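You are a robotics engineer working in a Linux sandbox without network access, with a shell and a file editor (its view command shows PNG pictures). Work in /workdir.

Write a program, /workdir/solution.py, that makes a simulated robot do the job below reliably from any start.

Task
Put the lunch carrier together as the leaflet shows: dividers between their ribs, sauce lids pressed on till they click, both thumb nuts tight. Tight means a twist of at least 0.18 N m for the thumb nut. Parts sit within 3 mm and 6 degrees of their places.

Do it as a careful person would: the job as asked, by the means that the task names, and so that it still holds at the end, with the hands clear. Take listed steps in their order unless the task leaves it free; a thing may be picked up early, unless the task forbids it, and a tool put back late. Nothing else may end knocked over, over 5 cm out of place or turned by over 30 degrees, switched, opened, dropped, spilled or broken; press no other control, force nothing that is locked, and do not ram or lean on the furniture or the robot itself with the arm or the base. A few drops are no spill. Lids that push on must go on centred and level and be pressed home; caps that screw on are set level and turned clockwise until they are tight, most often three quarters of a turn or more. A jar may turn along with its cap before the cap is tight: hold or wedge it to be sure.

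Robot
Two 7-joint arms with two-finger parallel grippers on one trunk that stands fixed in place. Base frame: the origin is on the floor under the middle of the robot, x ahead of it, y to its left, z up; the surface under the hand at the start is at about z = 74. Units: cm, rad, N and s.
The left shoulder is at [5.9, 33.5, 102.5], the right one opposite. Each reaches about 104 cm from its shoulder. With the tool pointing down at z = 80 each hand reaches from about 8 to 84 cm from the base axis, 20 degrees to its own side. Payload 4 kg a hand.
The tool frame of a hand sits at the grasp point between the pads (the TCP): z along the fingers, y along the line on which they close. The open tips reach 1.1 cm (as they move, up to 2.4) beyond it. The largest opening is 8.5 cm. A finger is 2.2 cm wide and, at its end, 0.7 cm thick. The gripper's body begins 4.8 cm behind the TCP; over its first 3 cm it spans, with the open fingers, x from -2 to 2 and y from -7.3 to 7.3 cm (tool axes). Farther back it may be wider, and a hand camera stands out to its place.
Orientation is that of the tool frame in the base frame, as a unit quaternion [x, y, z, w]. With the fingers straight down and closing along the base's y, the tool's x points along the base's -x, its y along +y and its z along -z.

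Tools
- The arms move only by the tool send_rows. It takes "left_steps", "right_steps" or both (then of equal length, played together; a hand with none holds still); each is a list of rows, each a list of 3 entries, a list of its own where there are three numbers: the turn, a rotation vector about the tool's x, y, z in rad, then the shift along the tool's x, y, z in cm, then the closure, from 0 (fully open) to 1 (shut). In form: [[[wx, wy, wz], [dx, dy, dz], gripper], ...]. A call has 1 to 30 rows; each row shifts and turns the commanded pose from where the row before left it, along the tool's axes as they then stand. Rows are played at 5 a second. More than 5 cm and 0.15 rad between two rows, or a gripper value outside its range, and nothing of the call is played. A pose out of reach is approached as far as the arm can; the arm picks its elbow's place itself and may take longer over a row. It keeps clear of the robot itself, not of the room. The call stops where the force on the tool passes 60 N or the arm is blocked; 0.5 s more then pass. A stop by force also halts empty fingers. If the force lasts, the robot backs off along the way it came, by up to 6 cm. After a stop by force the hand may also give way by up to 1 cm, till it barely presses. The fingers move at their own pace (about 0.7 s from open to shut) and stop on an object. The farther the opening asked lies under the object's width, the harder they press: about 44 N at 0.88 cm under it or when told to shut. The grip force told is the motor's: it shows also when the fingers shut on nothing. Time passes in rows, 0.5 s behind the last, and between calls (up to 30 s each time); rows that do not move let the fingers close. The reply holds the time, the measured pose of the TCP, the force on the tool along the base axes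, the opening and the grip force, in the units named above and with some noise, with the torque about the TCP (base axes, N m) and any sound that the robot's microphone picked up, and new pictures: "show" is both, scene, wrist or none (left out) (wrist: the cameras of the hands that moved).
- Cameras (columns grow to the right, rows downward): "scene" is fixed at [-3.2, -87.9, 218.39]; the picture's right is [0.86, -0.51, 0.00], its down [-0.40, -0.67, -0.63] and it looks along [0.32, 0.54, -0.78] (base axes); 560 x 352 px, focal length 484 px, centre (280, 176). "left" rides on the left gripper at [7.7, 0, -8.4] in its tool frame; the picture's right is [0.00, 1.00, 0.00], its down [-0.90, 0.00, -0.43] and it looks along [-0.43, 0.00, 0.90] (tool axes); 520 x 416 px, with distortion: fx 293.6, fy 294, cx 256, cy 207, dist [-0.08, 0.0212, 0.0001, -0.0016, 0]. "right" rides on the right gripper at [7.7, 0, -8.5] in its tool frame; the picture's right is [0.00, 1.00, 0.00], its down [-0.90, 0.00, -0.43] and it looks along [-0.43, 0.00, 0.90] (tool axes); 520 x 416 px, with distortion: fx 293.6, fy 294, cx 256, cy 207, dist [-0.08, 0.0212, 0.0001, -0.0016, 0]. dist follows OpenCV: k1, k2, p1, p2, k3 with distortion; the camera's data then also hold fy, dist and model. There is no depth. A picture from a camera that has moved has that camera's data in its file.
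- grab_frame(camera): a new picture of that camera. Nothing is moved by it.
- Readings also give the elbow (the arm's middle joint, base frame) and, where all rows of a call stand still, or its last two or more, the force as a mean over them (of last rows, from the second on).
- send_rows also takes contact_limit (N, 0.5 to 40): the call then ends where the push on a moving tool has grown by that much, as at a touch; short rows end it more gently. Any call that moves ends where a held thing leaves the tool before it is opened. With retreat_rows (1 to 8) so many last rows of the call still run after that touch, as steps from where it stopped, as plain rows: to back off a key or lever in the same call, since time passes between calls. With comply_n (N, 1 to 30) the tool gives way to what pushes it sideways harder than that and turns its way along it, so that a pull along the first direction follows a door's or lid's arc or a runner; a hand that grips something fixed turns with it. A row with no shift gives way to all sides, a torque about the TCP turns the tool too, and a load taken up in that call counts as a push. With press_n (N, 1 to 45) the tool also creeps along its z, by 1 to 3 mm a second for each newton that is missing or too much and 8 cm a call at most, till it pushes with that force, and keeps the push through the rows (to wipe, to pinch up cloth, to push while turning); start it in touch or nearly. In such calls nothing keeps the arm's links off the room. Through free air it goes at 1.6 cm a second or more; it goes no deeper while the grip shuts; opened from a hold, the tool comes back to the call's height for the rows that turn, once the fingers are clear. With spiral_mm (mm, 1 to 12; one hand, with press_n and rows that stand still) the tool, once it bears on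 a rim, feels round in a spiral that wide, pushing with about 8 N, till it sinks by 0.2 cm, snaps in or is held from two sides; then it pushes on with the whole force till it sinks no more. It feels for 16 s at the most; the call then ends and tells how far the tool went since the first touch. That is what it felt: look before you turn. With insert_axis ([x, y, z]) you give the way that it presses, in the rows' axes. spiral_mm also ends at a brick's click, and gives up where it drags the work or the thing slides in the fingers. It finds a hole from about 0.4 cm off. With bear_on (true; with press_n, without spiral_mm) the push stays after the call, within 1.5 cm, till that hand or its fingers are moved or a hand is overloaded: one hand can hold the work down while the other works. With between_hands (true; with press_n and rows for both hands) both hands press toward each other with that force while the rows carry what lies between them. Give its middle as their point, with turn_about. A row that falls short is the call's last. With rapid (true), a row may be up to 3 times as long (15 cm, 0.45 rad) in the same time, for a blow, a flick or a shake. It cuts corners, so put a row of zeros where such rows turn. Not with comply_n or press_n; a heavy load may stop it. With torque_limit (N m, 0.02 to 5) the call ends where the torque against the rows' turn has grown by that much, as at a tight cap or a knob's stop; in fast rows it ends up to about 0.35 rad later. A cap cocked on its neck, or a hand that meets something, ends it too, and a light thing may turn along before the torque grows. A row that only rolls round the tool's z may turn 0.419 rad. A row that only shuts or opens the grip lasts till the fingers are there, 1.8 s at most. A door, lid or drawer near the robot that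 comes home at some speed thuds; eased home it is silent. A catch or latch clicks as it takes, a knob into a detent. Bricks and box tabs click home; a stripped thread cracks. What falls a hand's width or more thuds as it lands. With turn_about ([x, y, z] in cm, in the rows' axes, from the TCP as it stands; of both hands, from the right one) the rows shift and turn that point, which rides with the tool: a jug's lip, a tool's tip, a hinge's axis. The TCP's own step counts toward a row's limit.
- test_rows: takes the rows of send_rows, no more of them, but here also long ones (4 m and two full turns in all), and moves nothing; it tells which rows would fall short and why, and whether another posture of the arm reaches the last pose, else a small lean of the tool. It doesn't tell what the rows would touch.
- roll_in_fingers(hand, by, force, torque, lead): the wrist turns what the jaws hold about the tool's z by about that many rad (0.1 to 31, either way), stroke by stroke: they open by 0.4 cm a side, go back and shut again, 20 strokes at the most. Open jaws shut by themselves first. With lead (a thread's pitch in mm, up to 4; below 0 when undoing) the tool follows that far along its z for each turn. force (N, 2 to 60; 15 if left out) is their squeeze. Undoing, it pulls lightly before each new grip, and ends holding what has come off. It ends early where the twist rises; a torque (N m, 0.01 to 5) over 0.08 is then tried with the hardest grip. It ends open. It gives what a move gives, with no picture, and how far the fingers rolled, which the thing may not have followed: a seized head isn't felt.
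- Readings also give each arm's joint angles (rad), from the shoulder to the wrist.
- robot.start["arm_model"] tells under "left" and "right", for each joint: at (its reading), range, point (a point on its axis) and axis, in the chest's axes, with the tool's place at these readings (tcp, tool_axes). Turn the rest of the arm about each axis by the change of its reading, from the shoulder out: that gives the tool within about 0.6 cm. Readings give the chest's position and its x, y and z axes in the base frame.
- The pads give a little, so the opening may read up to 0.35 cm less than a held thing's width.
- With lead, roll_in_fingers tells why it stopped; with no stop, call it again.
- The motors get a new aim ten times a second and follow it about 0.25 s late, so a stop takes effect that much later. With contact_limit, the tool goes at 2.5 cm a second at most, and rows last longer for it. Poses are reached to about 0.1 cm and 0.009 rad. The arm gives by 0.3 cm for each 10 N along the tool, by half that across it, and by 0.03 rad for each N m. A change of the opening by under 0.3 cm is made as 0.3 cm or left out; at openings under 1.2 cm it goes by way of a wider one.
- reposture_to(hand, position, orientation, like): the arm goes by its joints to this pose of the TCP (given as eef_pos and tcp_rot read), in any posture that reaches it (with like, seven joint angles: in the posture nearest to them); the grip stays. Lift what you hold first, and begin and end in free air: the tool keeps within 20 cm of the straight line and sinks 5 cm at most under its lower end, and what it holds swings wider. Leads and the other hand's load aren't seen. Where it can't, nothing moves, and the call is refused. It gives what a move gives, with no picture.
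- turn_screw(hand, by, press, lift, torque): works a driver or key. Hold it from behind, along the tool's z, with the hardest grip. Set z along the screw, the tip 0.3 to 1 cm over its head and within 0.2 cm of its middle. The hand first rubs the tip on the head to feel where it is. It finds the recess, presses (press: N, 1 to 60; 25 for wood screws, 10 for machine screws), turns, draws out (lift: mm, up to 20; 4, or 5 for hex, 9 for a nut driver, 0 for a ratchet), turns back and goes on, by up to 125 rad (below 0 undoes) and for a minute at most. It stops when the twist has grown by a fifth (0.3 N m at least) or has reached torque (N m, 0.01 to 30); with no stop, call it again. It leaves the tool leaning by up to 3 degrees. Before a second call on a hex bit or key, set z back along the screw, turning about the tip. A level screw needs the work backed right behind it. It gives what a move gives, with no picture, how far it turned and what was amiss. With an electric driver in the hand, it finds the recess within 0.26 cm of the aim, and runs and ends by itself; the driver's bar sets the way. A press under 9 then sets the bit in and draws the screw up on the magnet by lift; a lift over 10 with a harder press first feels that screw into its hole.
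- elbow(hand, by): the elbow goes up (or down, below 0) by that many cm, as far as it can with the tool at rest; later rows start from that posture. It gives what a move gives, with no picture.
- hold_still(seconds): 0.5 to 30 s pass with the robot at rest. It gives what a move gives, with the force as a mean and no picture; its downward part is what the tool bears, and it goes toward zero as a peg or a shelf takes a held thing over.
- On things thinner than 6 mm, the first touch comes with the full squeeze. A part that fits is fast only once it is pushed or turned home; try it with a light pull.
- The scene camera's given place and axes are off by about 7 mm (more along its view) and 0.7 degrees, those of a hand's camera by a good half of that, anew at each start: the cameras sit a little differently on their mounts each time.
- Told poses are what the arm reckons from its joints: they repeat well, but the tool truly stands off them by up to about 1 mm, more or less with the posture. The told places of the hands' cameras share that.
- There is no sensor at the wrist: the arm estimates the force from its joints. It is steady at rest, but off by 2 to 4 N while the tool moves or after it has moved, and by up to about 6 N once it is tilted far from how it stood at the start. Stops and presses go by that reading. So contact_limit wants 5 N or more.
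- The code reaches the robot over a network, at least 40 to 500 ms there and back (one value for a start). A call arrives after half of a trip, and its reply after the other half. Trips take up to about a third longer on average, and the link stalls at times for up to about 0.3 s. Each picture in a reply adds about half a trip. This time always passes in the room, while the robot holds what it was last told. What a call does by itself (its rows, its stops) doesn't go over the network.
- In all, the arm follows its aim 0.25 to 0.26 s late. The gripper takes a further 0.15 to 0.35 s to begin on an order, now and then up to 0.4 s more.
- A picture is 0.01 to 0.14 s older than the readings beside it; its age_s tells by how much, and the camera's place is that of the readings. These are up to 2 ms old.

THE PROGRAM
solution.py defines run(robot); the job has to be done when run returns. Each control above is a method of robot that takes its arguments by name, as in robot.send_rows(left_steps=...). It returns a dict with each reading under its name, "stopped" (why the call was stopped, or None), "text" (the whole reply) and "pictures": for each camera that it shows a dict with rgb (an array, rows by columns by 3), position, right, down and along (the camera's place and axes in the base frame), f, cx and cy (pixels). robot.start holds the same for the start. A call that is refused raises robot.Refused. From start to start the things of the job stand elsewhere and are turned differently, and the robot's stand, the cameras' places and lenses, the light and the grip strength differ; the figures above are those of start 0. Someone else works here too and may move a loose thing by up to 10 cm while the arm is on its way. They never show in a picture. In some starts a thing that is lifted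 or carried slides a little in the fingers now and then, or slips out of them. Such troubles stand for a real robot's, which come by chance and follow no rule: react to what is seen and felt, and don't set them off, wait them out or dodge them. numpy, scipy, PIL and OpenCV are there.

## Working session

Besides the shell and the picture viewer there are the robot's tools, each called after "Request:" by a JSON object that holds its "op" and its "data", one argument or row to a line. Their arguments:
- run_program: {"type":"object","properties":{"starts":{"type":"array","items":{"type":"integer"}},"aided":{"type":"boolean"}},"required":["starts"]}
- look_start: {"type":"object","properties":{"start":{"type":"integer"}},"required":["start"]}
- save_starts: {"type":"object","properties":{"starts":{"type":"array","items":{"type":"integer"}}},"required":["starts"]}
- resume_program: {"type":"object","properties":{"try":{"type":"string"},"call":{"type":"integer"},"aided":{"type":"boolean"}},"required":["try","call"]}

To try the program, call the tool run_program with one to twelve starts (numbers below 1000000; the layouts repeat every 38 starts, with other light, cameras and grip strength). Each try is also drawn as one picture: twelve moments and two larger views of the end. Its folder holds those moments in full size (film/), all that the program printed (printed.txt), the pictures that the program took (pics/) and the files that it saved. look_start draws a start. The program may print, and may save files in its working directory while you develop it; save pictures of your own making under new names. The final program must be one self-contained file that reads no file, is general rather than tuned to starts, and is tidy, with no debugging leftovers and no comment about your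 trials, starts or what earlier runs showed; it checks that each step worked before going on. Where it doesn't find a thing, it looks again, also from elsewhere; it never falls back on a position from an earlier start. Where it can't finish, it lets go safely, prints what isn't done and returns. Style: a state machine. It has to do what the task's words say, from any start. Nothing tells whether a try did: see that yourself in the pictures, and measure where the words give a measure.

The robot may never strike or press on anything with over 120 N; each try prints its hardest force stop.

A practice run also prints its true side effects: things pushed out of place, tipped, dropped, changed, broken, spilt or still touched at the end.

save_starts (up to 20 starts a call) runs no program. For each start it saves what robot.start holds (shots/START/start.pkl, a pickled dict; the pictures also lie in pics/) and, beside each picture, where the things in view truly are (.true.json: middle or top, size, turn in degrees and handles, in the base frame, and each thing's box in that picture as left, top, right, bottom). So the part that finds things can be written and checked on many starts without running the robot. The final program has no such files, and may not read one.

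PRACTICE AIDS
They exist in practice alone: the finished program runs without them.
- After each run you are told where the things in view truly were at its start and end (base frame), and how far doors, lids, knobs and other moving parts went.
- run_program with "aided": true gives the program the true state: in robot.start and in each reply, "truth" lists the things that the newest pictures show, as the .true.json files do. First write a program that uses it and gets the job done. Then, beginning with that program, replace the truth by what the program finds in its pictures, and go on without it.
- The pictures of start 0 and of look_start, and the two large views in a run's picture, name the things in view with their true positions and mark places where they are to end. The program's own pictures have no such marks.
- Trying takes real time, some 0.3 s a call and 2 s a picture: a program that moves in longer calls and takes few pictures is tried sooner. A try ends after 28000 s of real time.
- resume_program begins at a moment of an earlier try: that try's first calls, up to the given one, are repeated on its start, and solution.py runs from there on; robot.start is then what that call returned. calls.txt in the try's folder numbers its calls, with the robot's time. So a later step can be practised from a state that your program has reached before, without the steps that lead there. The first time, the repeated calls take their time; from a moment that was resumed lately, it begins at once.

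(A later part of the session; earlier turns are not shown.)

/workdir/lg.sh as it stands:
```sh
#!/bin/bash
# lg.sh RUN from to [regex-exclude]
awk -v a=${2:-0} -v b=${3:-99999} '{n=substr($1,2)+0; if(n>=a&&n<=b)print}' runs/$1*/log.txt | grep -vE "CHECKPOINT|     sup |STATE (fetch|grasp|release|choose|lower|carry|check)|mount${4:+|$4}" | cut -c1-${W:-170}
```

```bash
cd /workdir; sed -n 1,350p src/h_job.py
```

```text
# ---------------------------------------------------------------- the job

LEAFLET = [("pot", "blue"), ("divider", None), ("lid", None), ("pot", "white"), ("divider", None), ("lid", None),
           ("pot", "red"), ("cup", "yellow"), ("cup", "orange"), ("cap", "yellow"), ("cap", "orange"),
           ("lid", None), ("bar", None), ("nut", None), ("nut", None)]
TIER, LID_SINK, CAP_SINK, BAR_PLATE = 5.78, 1.34, 0.52, 0.37
SITE_YAWS = np.array([-45, -60, -75]) * DEG
OUTLOOKS = [(60, 35, 35, -3), (62, 29, 105, 3), (61, 31, 200, 12), (64, 24, 280, 3), (60, 9, 300, 0)]
MEETING = (48.0, 0.0, 104.0)
PITCH, FREE_THREAD, SLACK = 0.125, 0.63, 0.06
TIGHT, CAGE = 0.2, 3.1
PATIENCE = 12


class Job:
    """The state machine.  Each state is a method that returns the next state, or None at the end."""

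    def __init__(self, robot):
        self.robot, self.scene = robot, Scene()
        self.arms = [Arm(robot, name) for name in HANDS]
        self.done, self.task, self.site = [], None, None
        self.setbacks, self.attempts, self.rounds, self.tight = 0, 0, 0, False

    def run(self, state):
        while state:
            log("STATE", state.__name__, self.task and self.task.part, max(arm.reply["time_s"] for arm in self.arms))  #dbg
            checkpoint(self, state.__name__)  #dbg
            try:
                state = state()
            except (Setback, self.robot.Refused) as setback:
                self.setbacks += 1
                print(f"Setback with the {self.task.part if self.task else 'carrier'}: {setback}")
                log("SETBACK", setback)  #dbg
                state = None if state == self.give_up else self.recover if self.setbacks < PATIENCE else self.give_up

    # ------------------------------------------------------------ helpers

    @property
    def frame(self):
        return self.scene.of("frame")[0]

    def latest(self, kind, colour=None):
        return [part for part in self.done if part.kind == kind and colour in (None, part.colour)][-1]

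    def seats(self, kind, colour):
        """The seats of the next part, as the leaflet shows it."""
        count = sum(part.kind == kind for part in self.done)
        if kind == "pot":
            z = FRAME_FLOOR + count * TIER
            return [Seat(self.frame, level(z=z), ROD_TOP - z - EAR_TOP + 0.2)]
        pot, top = self.latest("pot"), FRAME_FLOOR + 3 * TIER
        if kind == "divider":
            # Deep between the rods, the camera's strut passes a rod only if the divider leans a little.
            leaning = [pose(UP * (RIB_TOP - 0.2), rot(X * roll * DEG)) @ level(z=-1.4) for roll in (-4.5, 4.5)]
            return [Seat(pot, level(z=POT_FLOOR), RIB_TOP - POT_FLOOR),
                    *(Seat(pot, T, 1.6, cost=3.0, loose=True) for T in leaning)]
        if kind == "lid":
            return [Seat(pot, level(z=POT_TOP - LID_SINK), 1.4)]
        if kind == "cup":
            return [Seat(pot, level(RING_X * (2 * count - 1), 0, POT_FLOOR), 0.5)]
        if kind == "cap":
            return [Seat(self.latest("cup", colour), level(z=CUP_TOP - CAP_SINK), 0.6)]
        if kind == "bar":
            return [Seat(self.frame, level(z=top), ROD_TOP - top + 0.1)]
        z = top + BAR_PLATE + SLACK
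        return [Seat(self.frame, level(ROD_X * (2 * count - 1), 0, z), ROD_TOP - z, swing=SWING)]

    def spare_seats(self, part, arm):
        """Flat places clear of the other things and near the arm, the best first."""
        others = [other for other in self.scene.parts if other is not part]
        balls = np.vstack([apply(other.T, other.shape.balls[::4])[:, :2] for other in others])
        spots, size = [], part.shape.box[1, 0]
        for T, flat in self.scene.flat_spots(part.shape, [0] if part.kind in ROUND else np.arange(4) * 45 * DEG):
            foot = apply(T, part.shape.balls[::6])[:, None, :2]
            room = min(np.linalg.norm(foot - balls, axis=2).min(), np.linalg.norm(T[:2, 3] - balls, axis=1).min(),
                       apart(T, self.site) - 9 - size)
            if room > 1.5 and all(apart(T, other.T) > other.shape.box[1, 1] for other in others):
                reach = np.linalg.norm(T[:2, 3] - arm.shoulder[:2])
                spots.append((0.3 * max(reach, 58) + 0.05 * apart(T, part.T) - min(room, 5) - min(flat - size, 2), T))
        spots.sort(key=lambda spot: spot[0])
        chosen = []
        for _, T in spots:
            if len(chosen) < 12 and all(apart(T, other.goal) > 4 for other in chosen):
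                chosen.append(Seat(None, T, BOARD + 0.6))
        return chosen

    def choose_site(self):
        """A flat place for the carrier with little in the way, where each arm reaches its middle and one rod."""
        def cost(spot):
            T, flat = spot
            shoulders = np.array([arm.shoulder for arm in self.arms])
            middle, rods = (np.linalg.norm((apply(T, np.outer((-x, x), X)) - shoulders)[:, :2], axis=1).max()
                            for x in (0, ROD_X))
            crowd = sum(1.5 + (part.kind != "cup") * 8 for part in self.in_the_way(T))
            return max(middle, 62) + 2 * max(rods, 66.3) - 0.5 * min(flat, 11) - 4 * yaw_of(T) + crowd
        spots = list(self.scene.flat_spots(self.frame.shape, SITE_YAWS))
        return min(spots, key=cost)[0] if spots else self.frame.T

    def in_the_way(self, site):
        return [part for part in self.scene.parts if part is not self.frame and apart(part.T, site) < 16
                and box_distance(apply(inv(site), apply(part.T, part.shape.balls)), *self.frame.shape.box).min() < 0.8]

    def travel(self, arm, target, floor=TABLE + 7.5):
        """Takes the empty hand to the target, with the other arm out of the way."""
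        for other in self.arms:
            if other is not arm and not other.is_at(other.parking):
                other.move(*way(other, self.scene.obstacles(), other.tool, other.parking, None, TABLE + 7.5))
        arm.move(*way(arm, self.scene.obstacles(), arm.tool, target, None, floor))

    def look_holding(self, task):
        """A picture with the part in the hand, from which its place between the fingers is renewed."""
        arm, part = task.arm, task.part
        view = arm.look()
        if not arm.holding:
            raise Setback("it is not in the fingers")
        part.T = view.tool @ task.held
        others = self.scene.near(part.T, part)
        if task.grip is GRIPS["divider"]:
            held = find_held_divider(view, task.gripped, others)
        else:
            held = find_held(view, part.kind, task.gripped, others)
        if held is None:
            raise Setback("it has moved in the fingers")
        log("  held", part, (held - task.held)[:3, 3], rotvec(held @ inv(task.held)) / DEG, arm.gap)  #dbg
        if np.abs(apply(held, part.shape.box) - apply(task.gripped, part.shape.box)).max() > 0.25:
            task.gripped = held
        part.T, task.held = view.tool @ held, held
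        view.load = [(part.shape, part.T)]
        return view

    def fit_base(self, base, views, reach, *without):
        """Renews the pose of a built part, and with it that of the whole carrier.  True if it is seen."""
        # A cup, and the rods' tips over the bar, are too small to be found without the part round them.
        spread = 1.0
        for guide in [part for part in self.done if (base.kind, part.kind) in (("cup", "pot"), ("frame", "bar"))][-1:]:
            if not self.fit_base(guide, views, reach, *without):
                return False
            reach, spread = (0.15, 0.1) if guide.kind == "bar" else (min(reach, 0.4), 1.0)
        before = base.T
        fit = self.scene.refit(base, views, reach, (spread, 0.15, 0.006, 0.1 * spread), *without)
        if fit.support() <= SEEN or any(map(fit.lacks, RODS)):
            log("  rods", [fit.support(rod) for rod in RODS])  #dbg
            base.T = before
            return False
        if base.kind != "cup":
            self.scene.carry_along(before, base.T, base)
        return True

    def look_round(self, arm, centre, radius, height, task=None):
        """Pictures of a place from several sides."""
        views = []
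        for turn in (60, 150, 240):
            yaw = arm.azimuth(tool_pose(centre, 0)) + arm.side * turn * DEG
            tool = arm.drawn_in(tool_pose((*(centre - radius * heading(yaw))[:2], height), yaw))
            obstacles = self.scene.obstacles(*([task.part] if task else []))
            if arm.reaches(tool) and obstacles.clearance(tool, FULL_GAP, task and task.load) > 1.2:
                if task:
                    arm.move(*way(arm, obstacles, arm.tool, tool, task.load, TABLE + 7.5))
                else:
                    self.travel(arm, tool)
                views.append(self.look_holding(task) if task else arm.look())
        return views

    def back_out(self, arm, height):
        arm.move(arm.drawn_in(raised(arm.tool, height)), pace=2)

    def sits(self, part, seat):
        """True if a part of the carrier is at the seat, as far as the pictures can tell."""
        error = inv(seat.goal) @ part.T
        offset = apply(error, part.shape.box.mean(0)) - part.shape.box.mean(0)
        offset[0] *= part.kind != "divider"  # the ribs hide its ends, and the pot's wall leaves it no room that way
        turned = 0 if part.kind in ROUND else abs(wrap(yaw_of(error), math.pi))
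        log("  rel", offset, "tilt", tilt_of(error) / DEG, "yaw", turned / DEG)  #dbg
        if seat.base is None:
            flat = tilt_of(error) < 1.5 * DEG
            return part is self.frame and flat and np.linalg.norm(offset) < 1.5 and turned < 10 * DEG
        home = part.pressed or part.kind != "cap"
        return home and np.linalg.norm(offset) < 0.4 and max(tilt_of(error), turned) < 6 * DEG

    def accept(self, part, seat):
        if part.kind in ROUND:
            part.T = level(*part.T[:3, 3], yaw_of(seat.goal))
        part.built, self.setbacks, self.attempts = True, 0, 0
        if seat.base:
            self.done.append(part)

    def is_seated(self, part, views):
        """True if the pictures show the sought part at or close to its seat.  If it sits well, it is accepted."""
        for seat in self.task.seats[:1]:
            if apart(part.T, seat.goal) < 8:
                fit = polish(views, part.shape, seat.goal, self.scene.near(seat.goal, part))
                log("  at seat?", desc(fit.T), fit.support())  #dbg
                if fit.support() > (SEEN if part.kind == "nut" else FOUND):
                    part.T, part.lost = fit.T, False
                    if self.sits(part, seat):
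                        self.accept(part, seat)
        return not part.lost

    def roles(self):
        """The hand and the nut that hold the carrier in this round, and the hand and the nut that turn."""
        pairs = list(zip(self.arms, sorted(self.scene.of("nut"), key=lambda nut: -nut.T[1, 3])))
        return pairs[::-1] if self.rounds % 2 else pairs

    def free_hands(self):
        """Opens the hands that are at the nuts and lifts them off, the upright one first."""
        for arm in sorted(self.arms, key=lambda arm: arm.tool[2, 2]):
            if apart(arm.tool, self.frame.T) < 10 and arm.tool[2, 3] < TABLE + ROD_TOP + 5:
                arm.grip(GRIPS["nut"].opening)
                self.back_out(arm, 6)

    @staticmethod
    def bears_twist(arm, idle):
        """Turns a held nut on in small steps.  True once it has borne more than the twist that is asked for.

        The torque reading shifts whenever the arm moves, so a twist counts by what it drops as the fingers open.
        A nut that forces the fingers apart, from its flats to its corners, has borne as much.
        """
        narrowest, surplus = arm.gap, 0.0
        for _ in range(20):
            arm.send(arm.roll(0.06, 0.06) + arm.rest(2))
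            narrowest, loaded = min(narrowest, arm.gap), arm.torque[2]
            log("  twist", loaded - idle, arm.heard)  #dbg
            if arm.gap > narrowest + 0.13:
                return True
            if loaded - idle > TIGHT:
                arm.grip(GRIPS["nut"].release)
                idle = arm.torque[2]
                surplus += max(loaded - idle - TIGHT, 0.0)
                log("  drop", loaded - idle)  #dbg
                if surplus > 0.12:
                    return True
                arm.grip(0.0)
        return False

    # ------------------------------------------------------------ states

    def survey(self):
        """Looks over the table, tunes the cameras and finds all parts."""
        scene, views = self.scene, {arm: [] for arm in self.arms}
        for arm in self.arms:
            arm.grip(FULL_GAP)
            arm.move(arm.drawn_in(raised(arm.tool, max(0.0, 106 - arm.tool[2, 3]))))
            arm.unwind(arm.parking)
        for forward, outward in ((0, 0), (-8, 10), (5, -8)):
            for arm in self.arms:
                for x, y, yaw, lean in OUTLOOKS:
                    place = (x + forward, 10 + (y + outward) * arm.side, TABLE + 27)
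                    tool = arm.drawn_in(tool_pose(place, arm.side * yaw * DEG, lean * DEG))
                    if arm.reaches(tool):
                        arm.move(tool)
                        views[arm].append(arm.look())
                arm.move(arm.parking)
            fingers = {arm: finger_view(views[arm]) for arm in self.arms}
            for arm in self.arms:
                calibrate_on_fingers(fingers[arm])
            for kinds, least in ((LARGE, 0.25), (STOCK, FOUND)):
                scene.take_stock(sum(views.values(), []), kinds, least)
                for arm in self.arms:
                    calibrate_on_parts(fingers[arm], views[arm], [(part.shape, part.T) for part in scene.parts])
                    log("mount", arm.camera.mount[:3, 3] - MOUNT[:3, 3], rotvec(arm.camera.mount @ inv(MOUNT)) / DEG)  #dbg
            if not scene.missing():
                scene.settle_stock()
                self.site = self.choose_site()
                log("site", desc(self.site), [f"{p} {desc(p.T)}" for p in scene.parts])  #dbg
                return self.choose
        print("Not found:", ", ".join(scene.missing()))
        return self.give_up

    def choose(self):
        """Decides which part is to be moved next, by which arm and how."""
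        scene, frame, self.task = self.scene, self.frame, None
        self.attempts += 1
        if self.attempts > 3 * PATIENCE:
            return self.give_up
        if len(self.done) == len(LEAFLET):
            return self.finish if self.tight else self.steady
        if frame.built:
            kind, colour = LEAFLET[len(self.done)]
            parts = [part for part in scene.of(kind) if part.colour == colour and not part.built]
            parts, seats = [part for part in parts if part.fallen] or parts, self.seats(kind, colour)
        elif self.in_the_way(self.site):
            parts, seats = self.in_the_way(self.site)[:1], []
        else:
            parts, seats = [frame], [Seat(None, self.site, BOARD + 0.6)]
        tasks = [Task(scene, self.arms, part, seats) for part in parts if seats and not tipped(part.T)]
        if not any(task.arm for task in tasks):
            tasks = [self.relay(part, seats) for part in parts]
        tasks = [task for task in tasks if task] or [Task(scene, [], parts[0], seats)]
        self.task = task = min(tasks, key=lambda task: task.cost)
        if task.arm is None:
            raise Setback("there is no way to take it to its place")
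        log("== ", task.part, task.arm.name, task.cost, desc(task.grasp @ pose(matrix=DOWN)), "to", desc(task.seats[0].goal))  #dbg
        return self.fetch

    def relay(self, part, seats):
        """A task that puts the part on a free place, from which it can be taken on to the seats."""
        if part.kind == "divider" and tipped(part.T):
            ends = []
            for T in (part.T, part.T @ flip(UP)):
                part.T = T
                ends.append((Task(self.scene, self.arms, part, [Seat(None, T, 2.0)]), T))
            task, part.T = min(ends, key=lambda end: end[0].cost)
            return task
        for arm in sorted(self.arms, key=lambda arm: np.linalg.norm(self.site[:2, 3] - arm.shoulder[:2])):
            for spare in self.spare_seats(part, arm):
                task, lying = Task(self.scene, self.arms, part, [spare]), part.T
                part.T = spare.goal
                onward = task.arm and (not seats or Task(self.scene, [arm], part, seats).arm)
                part.T = lying
                if onward:
                    return task
        return None

    def fetch(self):
        """Goes to the part and makes sure of where it lies."""
        arm, part = self.task.arm, self.task.part
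        planned, tool = part.T, part.T @ self.task.grasp
        arm.asked = FULL_GAP
        over = arm.drawn_in(raised(tool, 6 if part.kind == "frame" else 8))
        self.travel(arm, vantage(self.scene, arm, part, raised(over, 2)))
        views = [arm.look()]
        self.scene.review(views, part)
        if self.scene.refit(part, views, 1.0, (1, 0.3, 0.03, 0.1)).support() > SEEN:
            self.travel(arm, over)
            views.append(arm.look())
            fit = self.scene.refit(part, views, 0.6, (1, 0.3, 0.05, 0.1))
            if fit.support() > CLEAR and Fit(views[1:], part.shape, part.T, (0.1, 0.1, 0.01, 0.01)).support() > SEEN:
                part.T = level(*part.T[:3, 3], yaw_of(part.T))
                flat = self.scene.refit(part, views, 0.3, (0.3, 0.2, 1e-4, 0.05))
                if tilt_of(fit.T) > 3.5 * DEG and flat.support() < 0.85 * fit.support():
                    part.T = fit.T
                same = apart(part.T, planned) < 1 and np.linalg.norm(rotvec(part.T @ inv(planned))) < 7 * DEG
                return self.grasp if same else self.choose
        part.lost = True
        if self.scene.locate(part, views[-1:], 12, False):
            return self.choose
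        raise Setback("it is not where it was")

    def grasp(self):
        """Takes hold of the part and lifts it clear."""
        task = self.task
        arm, part, tool = task.arm, task.part, task.part.T @ task.grasp
        before = lifted(part.T, min(3.5, part.shape.box[1, 2] + 0.8)) @ task.grasp
        if part.kind == "frame":
            before = raised(tool, 4.6)
        arm.asked = task.grip.opening
        arm.move(before, pace=2.5)
        arm.settle(before, 0.1)
```

```bash
cd /workdir; sed -n 350,690p src/h_job.py
```

```text
        arm.settle(before, 0.1)
        view, others = arm.look(), self.scene.near(part.T, part)
        fit = Fit([view], part.shape, part.T, (0.15, 0.1, 0.02, 0.02), others)
        log("  last look", (fit.T - part.T)[:3, 3], fit.support(), len(fit.trust))  #dbg
        if len(fit.trust) > 20 and fit.support() < (0.12 if self.setbacks else 0.25):
            raise Setback("it has been moved")
        if not arm.feel(tool, 8, 0.8) and np.linalg.norm((arm.tool - tool)[:3, 3]) > 0.35:
            part.blocked.append(tool)
            raise Setback("the fingers met something")
        arm.grip(task.grip.squeeze)
        log("  at grasp", (arm.tool - tool)[:3, 3], "gap", arm.gap, arm.squeeze)  #dbg
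        if not arm.holding or abs(arm.gap - task.grip.width) > 0.5:
            part.blocked.append(tool)
            raise Setback("the fingers did not close on it")
        task.held = inv(arm.tool) @ part.T
        task.held[1, 3] = inv(task.grasp)[1, 3]
        task.gripped, arm.heard = task.held, ""
        self.back_out(arm, 2.3 if part.kind == "frame" else 3.5)
        self.look_holding(task)
        return self.carry

    def carry(self):
        """Brings the held part right over its seat."""
        task, scene = self.task, self.scene
        arm, part = task.arm, task.part
        if task.grip is SIDE_GRIPS["divider"]:
            return self.hand_over
        end = best_end(arm, scene.obstacles(part), part.kind, task.seats, inv(task.held), task.grip.release,
                       arm.tool, least=-0.1)
        if end is None:
            task.misses = PATIENCE
            raise Setback("it cannot be seated as it is held")
        _, task.seat, task.turn = end
        base, entry = task.seat.base, task.seat.entry
        if base is None:
            floor = TABLE + (2.2 if part.kind == "frame" else 4)
            arm.move(*way(arm, scene.obstacles(part), arm.tool, task.tool_at(entry + 0.8), task.load, floor), pace=3)
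            if not task.misses:  # a part that cannot be made out in the fingers is felt down all the same
                self.look_holding(task)
            return self.lower
        target = vantage(scene, arm, base, task.tool_at(entry + 0.8), task)
        arm.move(*low_way(scene, arm, part, target, task.load))
        views = [self.look_holding(task)]
        if not self.fit_base(base, views, 0.8, part):
            views += self.look_round(arm, self.frame.T[:3, 3], 5, target[2, 3] + 3, task)
            if not (scene.locate_carrier(views, part) and self.fit_base(base, views, 0.8, part)):
                raise Setback("the carrier is not to be seen")
            return self.carry
        target = task.tool_at(entry + 0.8)
        near = raised(target, 3.0 * task.seat.loose)
        arm.move(*way(arm, scene.obstacles(part), arm.tool, near, task.load, TABLE), pace=2.5)
        if task.seat.loose and not arm.feel(target, 12, 1.0):
            raise Setback("the hand met a rod")
        views.append(self.look_holding(task))
        if not self.fit_base(base, views, 0.3, part):
            raise Setback("the carrier has moved")
        return self.lower

    def hand_over(self):
        """Passes a divider that is held by its edges to the other hand, which takes it by its faces."""
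        task, scene, grip = self.task, self.scene, GRIPS["divider"]
        giver, part, grasp = task.arm, task.part, next(grip.grasps())[0]
        taker = next(arm for arm in self.arms if arm is not giver)
        offer = moved(tool_pose(MEETING, math.pi), turn=-X * giver.side * 45 * DEG)
        taker.grip(3.0)
        if not taker.is_at(taker.parking):
            taker.move(taker.tool @ level(z=-7), taker.parking)
        giver.move(*way(giver, scene.obstacles(part), giver.tool, offer, task.load, TABLE + 4))
        self.look_holding(task)
        upright = max(part.T, part.T @ flip(X), key=lambda T: T[2, 2])
        taker.move(upright @ level(z=8) @ grasp, upright @ level(z=3) @ grasp)
        if not taker.feel(upright @ grasp, 10):
            raise Setback("the other hand met something")
        taker.grip(grip.squeeze)
        log("  taken", taker.gap, taker.force, giver.gap)  #dbg
        if not taker.holding:
            raise Setback("the other hand did not close on it")
        part.T, task.grip, task.seats, task.arm = upright, grip, self.seats("divider", None), taker
        task.gripped = task.held = inv(grasp)
        giver.grip(SIDE_GRIPS["divider"].release)
        giver.move(giver.tool @ level(z=-7), giver.parking)
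        return self.carry

    def lower(self):
        """Feels the held part down onto its seat."""
        task = self.task
        arm, seat = task.arm, task.seat
        if seat.base is None:
            arm.feel(task.tool_at(-0.8), 6)
            log("  set down", task.height(), arm.force)  #dbg
            return self.release
        proud = 0.7 if task.part.kind == "cap" else 0.28
        if arm.settle(task.tool_at(seat.entry + 0.3)):
            log("  settled", (arm.tool - task.tool_at(0))[:3, 3], rotvec(arm.tool @ inv(task.tool_at(0))) / DEG, arm.force)  #dbg
            if seat.swing:
                return self.screw
            if arm.feel(task.tool_at(max(seat.entry - 1.0, 0.3)), 6, 0.4):
                home = task.tool_at(0 if seat.loose else -0.3)
                if not arm.feel(home, 7, 0.6) and task.height() > proud:
                    arm.feel(home, 12)
        log("  seated", (arm.tool - task.tool_at(0))[:3, 3], arm.force)  #dbg
        if task.height() > proud:
            raise Setback("it does not go in")
        return self.release

    def screw(self):
        """Sets the nut on its rod and runs it down to just above the bar, which one nut alone would tip."""
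        task = self.task
        arm = task.arm
        for shift in (np.zeros(3), *ring(0.15, 0.0, 6)):
            if shift.any():
                arm.settle(moved(task.tool_at(task.height() + 0.4), shift))
            arm.feel(moved(task.tool_at(0.1), shift), 5, 0.3)
            log("  on rod", task.height(), arm.force)  #dbg
            if task.height() < task.seat.entry - 0.35:
                break
        if not 0.2 < task.height() < task.seat.entry - 0.35:
            raise Setback("it does not go on")
        strokes = round(FREE_THREAD / PITCH * math.pi / SWING)
        rows = arm.roll(SWING, 0.25)
        for stroke in range(strokes, 0, -1):
            rows += arm.regrip(task.grip.release, -2 * SWING, PITCH * SWING / math.pi)
            rows += arm.roll(SWING * min(stroke, 2), 0.25)
        if not arm.send(rows):
            raise Setback("it jams")
        log("  run down", strokes, task.height(), arm.force)  #dbg
        return self.release

    def steady(self):
        """Looks where the nuts are, from over the one that is to be turned."""
        scene, bar, (arm, nut) = self.scene, self.latest("bar"), self.roles()[1]
        over, views = arm.drawn_in(raised(over_nut(arm, scene.obstacles(nut), nut), 6)), []
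        arm.asked = FULL_GAP
        for tool in (vantage(scene, arm, bar, over), over):
            self.travel(arm, tool)
            views.append(arm.look())
        if not self.fit_base(bar, views, 1.2):
            scene.locate_carrier(views)
            raise Setback("the carrier has moved")
        for nut in scene.of("nut"):
            x = math.copysign(ROD_X, apply(inv(bar.T), nut.T[:3, 3])[0])
            nut.T[:2, 3] = apply(bar.T, x * X)[:2]
        return self.take_hold

    def take_hold(self):
        """Brings one hand to hold the carrier by a nut, and then the other hand to the other nut.

        A nut that is tight already is only fenced in by the fingers, as a squeeze could turn it back.
        """
        scene, grip = self.scene, GRIPS["nut"]
        (helper, held), (arm, nut) = self.roles()
        turning = over_nut(arm, scene.obstacles(nut), nut)
        sweep = [moved(turning, UP * z, UP * share * SWING) for z in (0, 3, 6) for share in (-1, -0.5, 0, 0.5, 1)]
        other_hand = Obstacles([], scene.back).with_hand([arm.tool, *sweep], grip.release)
        hold = brace(helper, scene.obstacles(held), other_hand, held)
        for hand, still, tool in ((helper, arm, hold), (arm, helper, turning)):
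            hand.grip(grip.opening)
            obstacles = scene.obstacles().with_hand([still.tool], still.gap)
            hand.move(*way(hand, obstacles, hand.tool, raised(tool, 2.2), None, TABLE + 7.5), pace=3)
            if not hand.feel(tool, 8) and np.linalg.norm((hand.tool - tool)[:3, 3]) > 0.35:
                raise Setback("the fingers met something")
            if hand is helper:
                helper.grip(0.0 if self.rounds < 2 else CAGE)
                log("  holds", hand.name, hand.gap, hand.force)  #dbg
                if not grip.width - 0.35 < helper.gap < CAGE + 0.2:
                    raise Setback("the fingers did not close on the nut")
        return self.tighten

    def tighten(self):
        """Turns the nut stroke by stroke till it resists, and then tries it.

        The nuts take turns till one of them is found to have stayed tight.
        """
        (arm, _), grip = self.roles()[1], GRIPS["nut"]
        wound, strokes, resists = math.pi / 2 - SWING, 0, self.rounds >= 2
        arm.send(arm.roll(wound, 0.33) + arm.rest())
        arm.pinch()  # centres the hand across the line on which it does so before each stroke
        while strokes < 14:
            arm.asked = grip.release
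            arm.send(arm.rest() + arm.roll(-SWING - wound - 0.1, 0.33) + arm.roll(0.1, 0.1) + arm.rest(2))
            start, idle = arm.tool, arm.torque[2]
            arm.pinch()
            width = arm.gap
            if abs(width - grip.width) > 0.35:
                raise Setback("the fingers did not close on the nut")
            if not resists:
                stopped = not arm.send(arm.roll(2 * SWING, 0.1), torque_limit=min(0.012 * arm.squeeze, 0.35))
                resists, strokes = stopped or arm.gap > width + 0.04, strokes + 1
            elif self.bears_twist(arm, idle):
                self.rounds, self.setbacks = self.rounds + 1, 0
                self.tight = self.rounds >= (5 if strokes else 3)
                return self.finish if self.tight else self.take_hold
            else:
                resists = False
            wound = rotvec(inv(start) @ arm.tool)[2] - SWING
            log("  stroke", (wound + SWING) / DEG, idle, arm.torque, arm.force, arm.gap, arm.heard, resists)  #dbg
        raise Setback("the nut does not come tight")

    def release(self):
        """Lets go and draws the fingers off."""
        task = self.task
        arm, part = task.arm, task.part
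        part.T = arm.tool @ task.held
        arm.grip(task.grip.release)
        arm.move(arm.drawn_in(part.T @ level(z=5.5) @ inv(task.held)), pace=2)
        task.held = None
        if task.seat.loose or task.seat.swing:
            part.T = task.seats[0].goal
        return self.press if part.kind == "cap" and task.seat.base else self.check

    def press(self):
        """Presses a sauce lid with the shut fingers, harder and harder till it clicks."""
        arm, part = self.task.arm, self.task.part
        top = apply(self.task.seats[0].goal, UP * (part.shape.box[1, 2] + tip_reach(0)))
        tool = tool_pose(top, arm.attitude(arm.tool)[1])
        if not arm.reaches(raised(tool, 3)):
            tool = pose(top, arm.tool[:3, :3])
        arm.asked = 0.0
        arm.move(raised(tool, 3.5), pace=2)
        arm.settle(raised(tool, 1.2), 0.08)
        arm.feel(raised(tool, -0.5), 6)
        log("  touch", (arm.tool - tool)[:3, 3], arm.force)  #dbg
        for force in (14, 22, 32, 40):
            arm.send(arm.rest(6), press_n=force)
            log("  press", force, (arm.tool - tool)[:3, 3], arm.force, arm.heard)  #dbg
            if "snap" in arm.heard:
                break
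        else:
            print(f"No click was heard from the {part} under {force} N.")
        self.back_out(arm, 5)
        part.T, part.pressed = self.task.seats[0].goal, True
        return self.check

    def check(self):
        """Looks whether the part sits where it belongs."""
        task, scene = self.task, self.scene
        arm, part, seat = task.arm, task.part, task.seats[0]
        if scene.obstacles().clearance(arm.tool, FULL_GAP) > 0.3:
            arm.grip(FULL_GAP)
        views = [arm.look()]
        part.built = seat.base is not None
        target = vantage(scene, arm, part, arm.tool)
        self.travel(arm, target)
        arm.grip(FULL_GAP)
        views.append(arm.look())
        part.built = False
        fit = scene.refit(part, views, 0.6, (0.5, 0.5, 0.05, 0.1))
        if fit.support() < (SEEN if part.kind == "nut" else CLEAR):
            raise Setback("it is not where it was put")
        base = self.latest("bar") if part.kind == "nut" and seat.base else seat.base
        if seat.base is self.frame and not (self.fit_base(base, views, 0.5) or scene.locate_carrier(views)):
            raise Setback("the carrier is not to be seen")
        if self.sits(part, seat):
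            self.accept(part, seat)
        elif seat.base:
            raise Setback("it does not sit in its place")
        return self.choose

    def recover(self):
        """After a setback: tries again with the part still held, or else frees the hand and looks for it."""
        task = self.task
        if self.site is None:
            return self.survey
        if task is None:
            self.free_hands()
            return self.choose
        arm, part = task.arm, task.part
        if arm is None:
            return self.search
        arm.send(arm.rest(3))
        if task.held is not None and arm.holding:
            task.misses += 1
            lift = task.seat.entry + 1.5 - task.height() if task.seat and task.seat.base else 1.5
            self.back_out(arm, min(max(lift, 1.5), 16) if apart(part.T, self.frame.T) < 9 else 1.5)
            if part is not self.frame and task.misses > (3 if task.seats[0].base else 1):
                spares = [seat for seat in self.spare_seats(part, arm) if apart(seat.goal, task.seats[0].goal) > 6]
                task.seats, task.seat, task.misses = spares or task.seats, None, 0
            return self.carry
        if task.held is not None:
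            part.T, part.fallen, task.held = arm.tool @ task.held, True, None
        elif arm.asked < task.grip.release:
            arm.grip(task.grip.opening)
        self.back_out(arm, 5)
        return self.search

    def search(self):
        """Looks all round where the part last was, and then farther afield."""
        scene, part = self.scene, self.task.part
        last, part.lost = part.T, True
        for shift in ((0, 0), (0, 15), (0, -15), (12, 0), (-12, 0)):
            part.T = moved(last, (*shift, 0))
            arm = min(self.arms, key=lambda arm: np.linalg.norm(part.T[:2, 3] - arm.shoulder[:2]))
            arm.asked = FULL_GAP
            views = self.look_round(arm, part.T[:3, 3], 3, TABLE + 24)
            if not views:
                continue
            if self.frame.built and apart(part.T, self.frame.T) < 12 and not self.fit_base(self.frame, views, 0.8):
                scene.locate_carrier(views)
            if self.is_seated(part, views) or scene.locate(part, views, 14, True):
                scene.review(views, part)
                return self.choose
        part.T = last
        print(f"The {part} is not to be found.")
        return self.give_up

    def park(self):
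        for arm in self.arms:
            obstacles = self.scene.obstacles()
            arm.move(*way(arm, obstacles, arm.tool, arm.parking, None, TABLE + 7.5))

    def finish(self):
        self.free_hands()
        self.park()
        print("The lunch carrier is put together.")

    def give_up(self):
        """Sets down what is held, clears the hands and tells what is left."""
        left = [f"{colour} {kind}" if colour else kind for kind, colour in LEAFLET[len(self.done):]]
        print("Not done:", ", ".join(left + ["tightening the nuts"] * (not self.tight)) or "clearing the hands")
        task = self.task
        if task and task.held is not None and task.arm.holding:
            task.arm.feel(raised(task.arm.tool, -25))
            task.arm.grip(task.grip.release)
            self.back_out(task.arm, 6)
        elif not left:
            self.free_hands()
        self.park()


def run(robot):
    job = Job(robot)
    job.run(job.survey)
```

```bash
cd /workdir; for f in t52.py t53.py t54.py t55.py; do echo "## $f"; cat $f; done; ls exp; cat exp/tip.py; cat build.py
```

```text
## t52.py
from t51 import *
import re
def full2():
    s = Shape()
    s.circle("rim", 1.25, 1.54, 32, border=True)
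    s.circle("wall", 1.25, 0.54, 32, foot=True, border=True)
    s.bar("wall", (0, 0, 0.55), (0, 0, 1.5), 1.25, 5)
    s.solids += [("disc", 0.0, 1.15, 1.5), ("wall", 0.0, 1.15, 0.55, 1.5)]
    return s.done(np.vstack([ring(0.85, NUT_TOP), ring(1.26, 1.0)]))
K=full2(); OVER=pose(UP*2.08,rot(X*math.pi))
def hole(views,T):
    out=[]
    for v in views:
        z=NUT_TOP if apply(inv(T),v.place[:3,3])[2]>0.8 else 0.0
        L=[sample(v.lab,v.project(apply(T,np.vstack([ring(r,z,24) for r in rs])))[None])[0,:,0].mean() for rs in ((.15,.25,.32),(.5,.56))]
        out.append(L[1]-L[0])
    return np.mean(out)
def low(T): return min(apply(T,np.vstack([ring(.72,0),ring(1.25,.5),ring(1.25,1.6)]))[:,2])
def report(tag,vs,c):
    res=examine(vs,np.array(c)+(.2,-.2,-.1),K,3); T=res[0][4]
    T=max(T,T@OVER,key=lambda T:T[2,2])
    print(tag,'sup %.2f tilt %3.0f'%(res[0][0],tilt_of(T)/DEG),'low up %.2f flip %.2f'%(low(T),low(T@OVER)),'hole up %.2f flip %.2f'%(hole(vs,T),hole(vs,T@OVER)),np.round(T[:3,2],2),flush=True)
if __name__=='__main__':
  for run,calls in (('027_start119',(58,60)),('027_start119',(51,53,55)),('027_start120',(51,53,55)),('031_start182',(502,504)),('031_start182',(558,560)),('031_start182',(495,497,499)),('031_start182',(508,510,512)),('031_start182',(495,497,499,502,504))):
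    r=Run(run); vs=[r.view(c) for c in calls if c in r.bycall]
    if not vs: print(run,sorted(r.bycall)); continue
    t=[x for x in vs[-1].truth if 'nut' in x['name'] and x.get('tilt',0)>20][0]
    report(f'{run} {calls}',vs,t['centre'])
  for d in sorted(glob.glob('runs/03[01]_start*')):
    L=open(d+'/log.txt').read()
    cs=[]
    for m in re.finditer(r'STATE fetch nut.*?\[(\d+)\]   refit nut ([-\d.]+),([-\d.]+),([\d.]+).*?\[(\d+)\]   refit nut',L,re.S): cs.append(m)
    if not cs: continue
    r=Run(d[5:]); m=cs[0]
    report(d[5:],[r.view(int(m[1])),r.view(int(m[5]))],(float(m[2]),float(m[3]),75.6))
## t53.py
from t52 import *
import t52
def mk(bar=False,zt=1.54,zb=0.54,col=0.72):
    s = Shape()
    s.circle("rim", 1.25, zt, 32, border=True)
    s.circle("wall", 1.25, zb, 32, foot=True, border=True)
    s.bar("wall", (0, 0, 0.55), (0, 0, 1.5), 1.25, 5)
    s.circle("collar", col, 0.0, 20, foot=True, border=True)
    if bar: s.bar("collar",(0,0,0),(0,0,.45),col,2)
    s.solids += [("disc", 0.0, 1.15, 1.5), ("wall", 0.0, 1.15, 0.55, 1.5), ("disc", 0.0, 1.15, 0.55)]
    return s.done(np.vstack([ring(0.85, NUT_TOP), ring(1.26, 1.0)]))
sets=[]
for run,calls in (('027_start119',(58,60)),('027_start119',(51,53,55)),('027_start119',(51,53,55,58,60)),('027_start120',(51,53,55)),('027_start120',(55,)),('031_start182',(502,504)),('031_start182',(558,560)),('031_start182',(495,497,499)),('031_start182',(508,510,512)),('031_start182',(495,497,499,502,504))):
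    r=Run(run); vs=[r.view(c) for c in calls if c in r.bycall]
    t=[x for x in vs[-1].truth if 'nut' in x['name'] and x.get('tilt',0)>20][0]
    sets.append((f'{run[-3:]} {calls}',vs,t['centre']))
for name,sh in (('collar',mk()),('collar+bar',mk(True,1.58,.48))):
    print(name)
    for tag,vs,c in sets:
        res=examine(vs,np.array(c)+(.2,-.2,-.1),sh,6); T=res[0][4]
        alt=[x for x in res if abs(x[4][:3,2]@T[:3,2])<0.9]; fl=[x for x in res if x[4][:3,2]@T[:3,2]<-0.9]
        print('  ',tag,'sup %.2f tilt %3.0f'%(res[0][0],tilt_of(T)/DEG),np.round(T[:3,2],2),'alt',alt and round(alt[0][0],2),'flip',fl and round(fl[0][0],2),'hole %.2f %.2f'%(hole(vs,T),hole(vs,T@OVER)))
## t54.py
import sys
src=open('t53.py').read().split("for name,sh in")[0]; exec(src)
def examine(views,middle,shape,n,step,blur):
    out=[]; shifts=grid((0.6,0.6,0.6),step)
    for turn in leanings(180):
        T=pose(middle-turn@UP,turn); seen=traces(views,shape,T)
        sc=sum(t.votes(shifts,blur) for t in seen)/(sum(map(len,seen))+20)
        out.append((sc.max(),moved(T,shifts[sc.argmax()])))
    out.sort(key=lambda e:-e[0]); res=[]
    for k,(sc,T) in enumerate(out[:n]):
        f=Fit(views,shape,T,(.5,.5,.3,.3),widths=(2,1.5,1.2)); res.append((f.support(),k,f.T))
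    return sorted(res,key=lambda e:-e[0])
sh=mk(True,1.58,.48) if sys.argv[1]=='b' else mk(True) if sys.argv[1]=='c' else mk()
for tag,vs,c in sets:
    t0=time.time(); res=examine(vs,np.array(c)+(.2,-.2,-.1),sh,int(sys.argv[2]),float(sys.argv[3]),1.5); T=res[0][2]
    alt=[x for x in res if abs(x[2][:3,2]@T[:3,2])<0.9]; first=min(x[1] for x in res if abs(x[2][:3,2]@T[:3,2])>0.97)
    print('  ',tag,'sup %.2f tilt %3.0f'%(res[0][0],tilt_of(T)/DEG),np.round(T[:3,2],2),'rank',first,'alt',alt and round(alt[0][0],2),'hole %.2f %.2f'%(hole(vs,T),hole(vs,T@OVER)),'%.1fs'%(time.time()-t0))
## t55.py
from fits import *
import re
# frame fits during carry: searched vs. started from the prior; error at the rods vs. the median of all check fits
def rods(T): return apply(T,np.array([[-6.6,0,19],[6.6,0,19]]))[:,:2]
for d in sorted(sum((glob.glob(f'runs/{a}*') for a in sys.argv[1:]),[])):
    r=Run(d[5:]); L=open(d+'/log.txt').read().split('\n'); st=None; info={}
    for l in L:
        m=re.match(r'\[(\d+)\] STATE (\w+) (.*) [\d.]+$',l)
        if m: st=m[2]+' '+m[3].split()[-1]
        m=re.match(r'\[(\d+)\]   refit frame ([-\d.]+),([-\d.]+),([\d.]+) yaw ([-\d.]+).*moved \[(.*?)\] sup ([\d.]+) (\d+)',l)
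        if m and st and st.startswith('carry'): info.setdefault(int(m[1]),(st,np.array(m[6].split(),float),float(m[7])))
    out=[]
    fs=[f for f in r.fits if f['kind']=='frame' and f['call'] in info and np.linalg.norm(f['T'][2,3]-74)<.4]
    for f in fs:
        st,mv,sup=info[f['call']]
        if 'nut' in st: continue
        vs,sh,T,o=r.unpack(f)
        tr=[x for x in vs[-1].truth if 'frame' in x['name']]
        if not tr: continue
        e=wrap(yaw_of(T)/DEG-tr[0]['yaw'],180); p=T[:2,3]-tr[0]['centre'][:2]
        g=Fit(vs,sh,T,(1,.15,.006,.1),o,widths=(1,))
        rs=[(round(g.support(x),2),int((g.names==x).sum())) for x in RODS]
        if abs(e)>1.0 or np.linalg.norm(p)>.22 or min(a for a,n in rs)<.3: out.append(f"  {f['call']} {st} dyaw {e:.1f} dpos {np.round(p,2)} sup {sup} rods {rs}")
    print(d[5:]); print('\n'.join(out)) if out else None
a.py
b.py
n.py
r.py
s.py
tip.py
tq.py
import os
def main(robot):
    start = int(os.getcwd().split('start')[-1].split('_')[0].strip('/'))
    kind, yaw = {114:('bar',0),115:('bar',90),116:('bar',-90),117:('cup',45),118:('cup',200),119:('nut',0),120:('nut',100),121:('pot',-90),122:('divider',None),123:('divider',0),124:('divider',70),125:('divider',None)}[start]
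    job = Job(robot); job.survey(); scene = job.scene
    def until(state, stop):
        while state and not stop(state):
            log("STATE", state.__name__, job.task and job.task.part); checkpoint(job, state.__name__)
            try: state = state()
            except (Setback, robot.Refused) as s:
                job.setbacks += 1; log("SETBACK", s); print('setback', s)
                state = job.recover if job.setbacks < 5 else None
        return state
    if kind == 'divider':
        until(job.choose, lambda s: s == job.carry and job.task.part.kind == 'divider')
        task = job.task; arm, part = task.arm, task.part
        if yaw is None:
            arm.move(moved(arm.tool, (-2.0, 1.5, 1.0), (0.0, 0.25, 0.2)))
        else:
            seat = job.spare_seats(part, arm)[0]
            T = level(*seat.goal[:3, 3] + UP * 1.5, yaw * DEG) @ pose(matrix=rot(X * 30 * DEG))
            arm.move(*way(arm, scene.obstacles(part), arm.tool, T @ inv(task.held), task.load, TABLE + 4))
        arm.grip(4); arm.grip(0.0)
        until(job.recover, lambda s: s == job.choose and len(job.done) == 2)
        print('done', len(job.done)); return
    part = min(scene.of(kind), key=lambda p: p.T[0, 3]); home = part.T; found = None
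    for arm in sorted(job.arms, key=lambda a: np.linalg.norm(a.shoulder - home[:3, 3])):
        for spare in job.spare_seats(part, arm):
            turn = rot(UP * yaw * DEG) @ rot(X * (96 if kind == 'bar' else 90) * DEG) @ rot(UP * (40 if kind == 'pot' else 0) * DEG)
            part.T = goal = pose(spare.goal[:3, 3] - UP * part.shape.lowest(turn), turn)
            task = Task(scene, job.arms, part, [Seat(None, home, 1.4)])
            if task.arm: found = task; break
        if found: break
    if not found: print('no way to tip'); return
    arm = task.arm
    end = best_end(arm, scene.obstacles(part), kind, task.seats, task.grasp, task.grip.release, arm.tool)
    target = goal @ task.grasp
    part.T, task.grasp, job.task = home, end[2] @ task.grasp, task
    log('TIP', arm.name, desc(goal), desc(task.grasp @ pose(matrix=DOWN)))
    job.fetch(); job.grasp()
    arm.move(*way(arm, scene.obstacles(part), arm.tool, raised(target, 2), task.load, TABLE + 4))
    arm.feel(raised(target, -0.5), 6); held = task.held
    part.T = arm.tool @ held
    arm.grip(task.grip.release); job.back_out(arm, 6)
    task.held = None; part.fallen = True
    LEAFLET[:] = [(kind, part.colour)]; job.frame.built = True
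    spare = Seat(None, home, 1.4)
    Job.seats = lambda *a: [spare]
    Job.fit_base = lambda *a: True
    until(job.search, lambda s: s == job.choose and not tipped(part.T) and job.task is not task)
    print('end', desc(part.T))
"""build.py            -> lib.py (with #dbg lines, plus harness)
   build.py dev [k=v]  -> also solution.py = dev build
   build.py final      -> solution.py without #dbg lines and harness"""
import glob,sys,re
src=''.join(open(f).read() for f in sorted(glob.glob('/workdir/src/*.py')))
dev=src+open('/workdir/harness.py').read()
open('/workdir/lib.py','w').write(dev)
if 'dev' in sys.argv:
    extra=''.join(f'\nDEV[{a.split("=")[0]!r}]={a.split("=",1)[1]!r}' for a in sys.argv if '=' in a)
    open('/workdir/solution.py','w').write(dev+extra+'\n')
if 'final' in sys.argv:
    open('/workdir/solution.py','w').write(''.join(l for l in src.splitlines(True) if not l.rstrip().endswith('#dbg')))
```

```bash
cd /workdir; cat fits.py; ls; ls runs | tail -30
```

```text
from dbg import *
import sys,glob,os,json
def rd(f):
    out=[]
    with open(f,'rb') as h:
        while True:
            try: out.append(pickle.load(h))
            except EOFError: return out
class Run:
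    def __init__(s,d):
        s.d=d=sorted(glob.glob(f'/workdir/runs/{d}*'),key=len)[0]; s.meta={}
        for m in rd(d+'/views.pk'): s.meta[(m['call'],m['hand'])]=m
        s.bycall={k[0]:m for k,m in s.meta.items()}
        s.fits=rd(d+'/fits.pk') if os.path.exists(d+'/fits.pk') else []
        s.files={}
        s.lens={h:json.load(open(f'/workdir/shots/0/pics/000_{h}.json')) for h in HANDS}
    def file(s,call,hand):
        if not s.files:
            fs=sorted((int(os.path.basename(f).split('_')[0]),f) for f in glob.glob(s.d+'/pics/*.png') if 'scene' not in f and not os.path.basename(f).startswith('000'))
            assert len(fs)>=len(s.meta),(len(fs),len(s.meta))
            s.files={k:f[1] for k,f in zip(s.meta,fs)}
        return s.files[(call,hand)]
    def view(s,call,hand=None,camera=None):
        m=s.meta[(call,hand)] if hand else s.bycall[call]
        rgb=cv2.imread(s.file(call,m['hand']))[:,:,::-1].copy()
        if camera is None:
            camera=Camera(dict(s.lens[m['hand']],rgb=rgb)); camera.mount=m['mount'].copy()
        v=View(camera,rgb,m['tool'],m['gap']); v.call=call; v.truth=m['truth']; v.hand=m['hand']; return v
    def unpack(s,f):
        vs=[]
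        for c,load in f['views']:
            v=s.view(c); v.load=[(SHAPES[k],P) for k,P in load]; vs.append(v)
        return vs,SHAPES[f['kind']],f['T'],[(SHAPES[k],P) for k,P in f['others']]
if __name__=='__main__':
    r=Run(sys.argv[1]); ims=[];lab=[]; crop=int(os.environ.get('CROP',0))
    for a in sys.argv[2:]:
        call,_,kind=a.partition(':'); fs=[f for f in r.fits if f['call']==int(call) and kind in f['kind']]
        if not fs or kind=='raw':
            im=cv2.resize(r.view(int(call)).rgb[:,:,::-1],None,fx=1.5,fy=1.5,interpolation=cv2.INTER_CUBIC); ims.append(im); lab.append(a); continue
        for f in fs:
            vs,sh,T,o=r.unpack(f)
            for v in (vs if os.environ.get('ALL') else vs[-1:]):
                im=draw(v,[(sh,T)],3,crop or None,o); ims.append(im if crop else cv2.resize(im,None,fx=.5,fy=.5,interpolation=cv2.INTER_AREA)); lab.append(f"{v.call} {f['kind']}")
    montage(ims,'/workdir/v/m.png',int(os.environ.get('COLS',2)),1,lab)
__pycache__
build.py
d0.pkl
dbg.py
dev.py
div.pkl
e1.py
e2.py
ed.py
exp
fing.py
fits.py
geo.pkl
geo.py
gfit.py
harness.py
lg.sh
lib.py
mg.py
montage.py
old_g_job.py.txt
pics
rect.py
runs
shots
show.py
sl.py
solution.py
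src
src_024
src_026
src_028
src_029
src_030
src_031
start0
surv.py
t.py
t1.py
t10.py
t11.py
t2.py
t20.py
t21.py
t3.py
t30.py
t31.py
t32.py
t33.py
t34.py
t35.py
t36.py
t37.py
t38.py
t39.py
t4.py
t40.py
t41.py
t42.py
t43.py
t43s.py
t5.py
t50.py
t51.py
t52.py
t53.py
t54.py
t55.py
t6.py
t7.py
t8.py
t9.py
tab.py
tr.py
tr2.py
tr3.py
tw.py
tw2.py
tw3.py
unused.py
v
ver.py
029_start84
029_start85
029_start87
029_start91
029_start94
029_start98
030_start159
030_start164
030_start165
030_start168
030_start169
030_start171
030_start172
030_start173
030_start175
030_start176
030_start177
030_start179
031_start179
031_start180
031_start181
031_start182
031_start183
031_start184
031_start185
031_start186
031_start187
031_start188
031_start189
031_start190
```

```bash
cd /workdir; export OMP_NUM_THREADS=1; python build.py; cat harness.py | head -120; W=170 ./lg.sh 031_start184 262 290 "XXXX"
```

```text
# ================= dev harness
import pickle as _pk, os as _os, time as _tm, traceback as _tb
np.set_printoptions(precision=2, suppress=True, linewidth=200)
DEV = {}
_S = dict(calls=0, views=[], log=None, shown=0, live=False, truths=[])
KIND = {'lunch carrier frame': 'frame', 'enamel pot': 'pot', 'steel pot lid': 'lid', 'pot divider': 'divider', 'sauce cup': 'cup', 'sauce lid': 'cap', 'handle bar': 'bar', 'thumb nut': 'nut'}
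def kind_of(n):
    for k, v in KIND.items():
        if n.endswith(k): return v
def true_parts(T):
    return [(kind_of(t['name']), level(t['centre'][0], t['centre'][1], t['foot_top_z'][0], t['yaw'] * DEG), t['name']) for t in T if kind_of(t['name'])]
def desc(T): return f'{T[0,3]:.2f},{T[1,3]:.2f},{T[2,3]:.2f} yaw {yaw_of(T)/DEG:.1f} tilt {tilt_of(T)/DEG:.1f}'
def log(*a):
    if not _S['live']:
        if DEV.get('echo'): print(*a)
        return
    with open('log.txt', 'a') as f: print(f"[{_S['calls']}]", *[round(x, 2) if isinstance(x, float) else x for x in a], file=f)
def record(arm, view):
    view.call = _S['calls']
    if _S['live']:
        with open('views.pk', 'ab') as f: _pk.dump(dict(call=_S['calls'], hand=arm.name, tool=view.tool, gap=view.gap, mount=arm.camera.mount, truth=arm.reply.get('truth')), f)
def show(views, shape, T, others=(), tag=''):
    if _S['live']:
        with open('fits.pk', 'ab') as f:
            nm = {id(s): k for k, s in SHAPES.items()}
            _pk.dump(dict(call=_S['calls'], views=[(v.call, [(nm[id(s)], P) for s, P in v.load]) for v in views], kind=nm[id(shape)], T=T, others=[(nm[id(s)], P) for s, P in others], tag=tag), f)
class _P(_pk.Pickler):
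    def persistent_id(s, o):
        if isinstance(o, _Robot): return 'robot'
        if isinstance(o, Shape): return 'S' + [k for k, v in SHAPES.items() if v is o][0]
        if isinstance(o, type) and o.__name__ in globals() and globals()[o.__name__] is o and o.__module__ == __name__: return 'C' + o.__name__
        if isinstance(o, dict) and 'pictures' in o: return 'reply'
        if isinstance(o, View): return 'none'
class _U(_pk.Unpickler):
    def persistent_load(s, i):
        if i == 'none': return None
        return s.robot if i == 'robot' else s.robot.start if i == 'reply' else SHAPES[i[1:]] if i[0] == 'S' else globals()[i[1:]]
def checkpoint(job, tag, **extra):
    if _S['live']:
        with open(f"ck_{_S['calls']}.pk", 'wb') as f: _P(f).dump((job, extra))
        log('CHECKPOINT', tag)
def restore(robot, path):
    u = _U(open(path, 'rb')); u.robot = robot
    job, extra = u.load()
    _S['calls'] = int(path.split('_')[-1][:-3])
    return job, extra
class _Robot:
    def __init__(s, r): s._r = r; s.start = r.start; s.Refused = r.Refused
    def __getattr__(s, n):
        f = getattr(s._r, n)
        def call(*a, **k):
            r = f(*a, **k); _S['calls'] += 1
            h = k.get('hand') or ('left' if 'left_steps' in k else 'right')
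            if r.get('stopped') and 'as much as was asked' not in r['stopped']: log('   STOP', n, r['stopped'])
            with open('moves.txt', 'a') as o: print(f"[{_S['calls']}]", n, h, len(k.get(h + '_steps', [])), {x: y for x, y in k.items() if 'steps' not in x and x != 'hand'}, r[h + '_eef_pos'], 'F', r[h + '_wrist_force'], 'T', r[h + '_ft_torque'], 'gap', r[h + '_finger_gap'], r[h + '_grasp_force'], r.get('stopped') or '', '|', ' '.join(l for l in r['text'].splitlines() if not l.startswith(('left', 'right', 'chest', 'time_s', 'stop', 'truth'))), file=o)
            for key in r:
                if not (key.startswith(('left', 'right', 'chest', 'stops so far')) or key in ('stopped', 'text', 'time_s', 'pictures', 'truth')) and not key.startswith('stopped'): log('   KEY', key[:200], str(r[key])[:200])
            return r
        return call
_final_run = globals().get('run')
def run(robot):
    _S['live'] = True
    robot = _Robot(robot); t0 = _tm.time()
    try:
        if 'script' in DEV:
            g = dict(globals()); exec(open('/workdir/exp/' + DEV['script'] + '.py').read(), g); g['main'](robot)
        else: _final_run(robot)
    except Exception:
        log(_tb.format_exc()); print(_tb.format_exc()[-600:])
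    log('END real', _tm.time() - t0, 'cpu', _tm.process_time())
[264]   refit red pot 71.00,44.12,74.78 yaw 135.1 tilt 0.4 moved [-0.04  0.02  0.02] sup 0.78 208 [0.06 0.05 0.04]
[266]   refit red pot 71.01,44.15,74.80 yaw 134.9 tilt 0.2 moved [0.02 0.02 0.02] sup 0.76 414 [0.02 0.02 0.02]
[266]   refit red pot 71.01,44.16,74.80 yaw 135.0 tilt 0.0 moved [-0.    0.01 -0.  ] sup 0.76 414 [0.01 0.01 0.02]
[268]   last look [ 0.01 -0.02  0.02] 0.72 143
[270]   at grasp [ 0.04  0.04 -0.02] gap 0.44 22.6
[272]   held red pot [-0.    0.05 -0.01] [ 0.01  0.07 -0.03] 0.44
[274]   held red pot [-0.01  0.    0.02] [-0.18 -0.16 -0.04] 0.44
[274]   refit frame 53.36,7.35,73.99 yaw -47.2 tilt 0.1 moved [0.22 0.2  0.02] sup 0.49 76 [0.05 0.07 0.15]
[276]   held red pot [ 0.01  0.01 -0.  ] [-0.06  0.11  0.03] 0.44
[276]   refit frame 53.36,7.35,73.99 yaw -47.2 tilt 0.1 moved [ 0. -0. -0.] sup 0.55 120 [0.04 0.04 0.13]
[281]   settled [0.08 0.01 3.24] [-0.18  0.15  0.15] [-0.5 -0.2 -2.1]
[285]   seated [-0.02 -0.05  0.26] [-2.1 -2.2  9.8]
```

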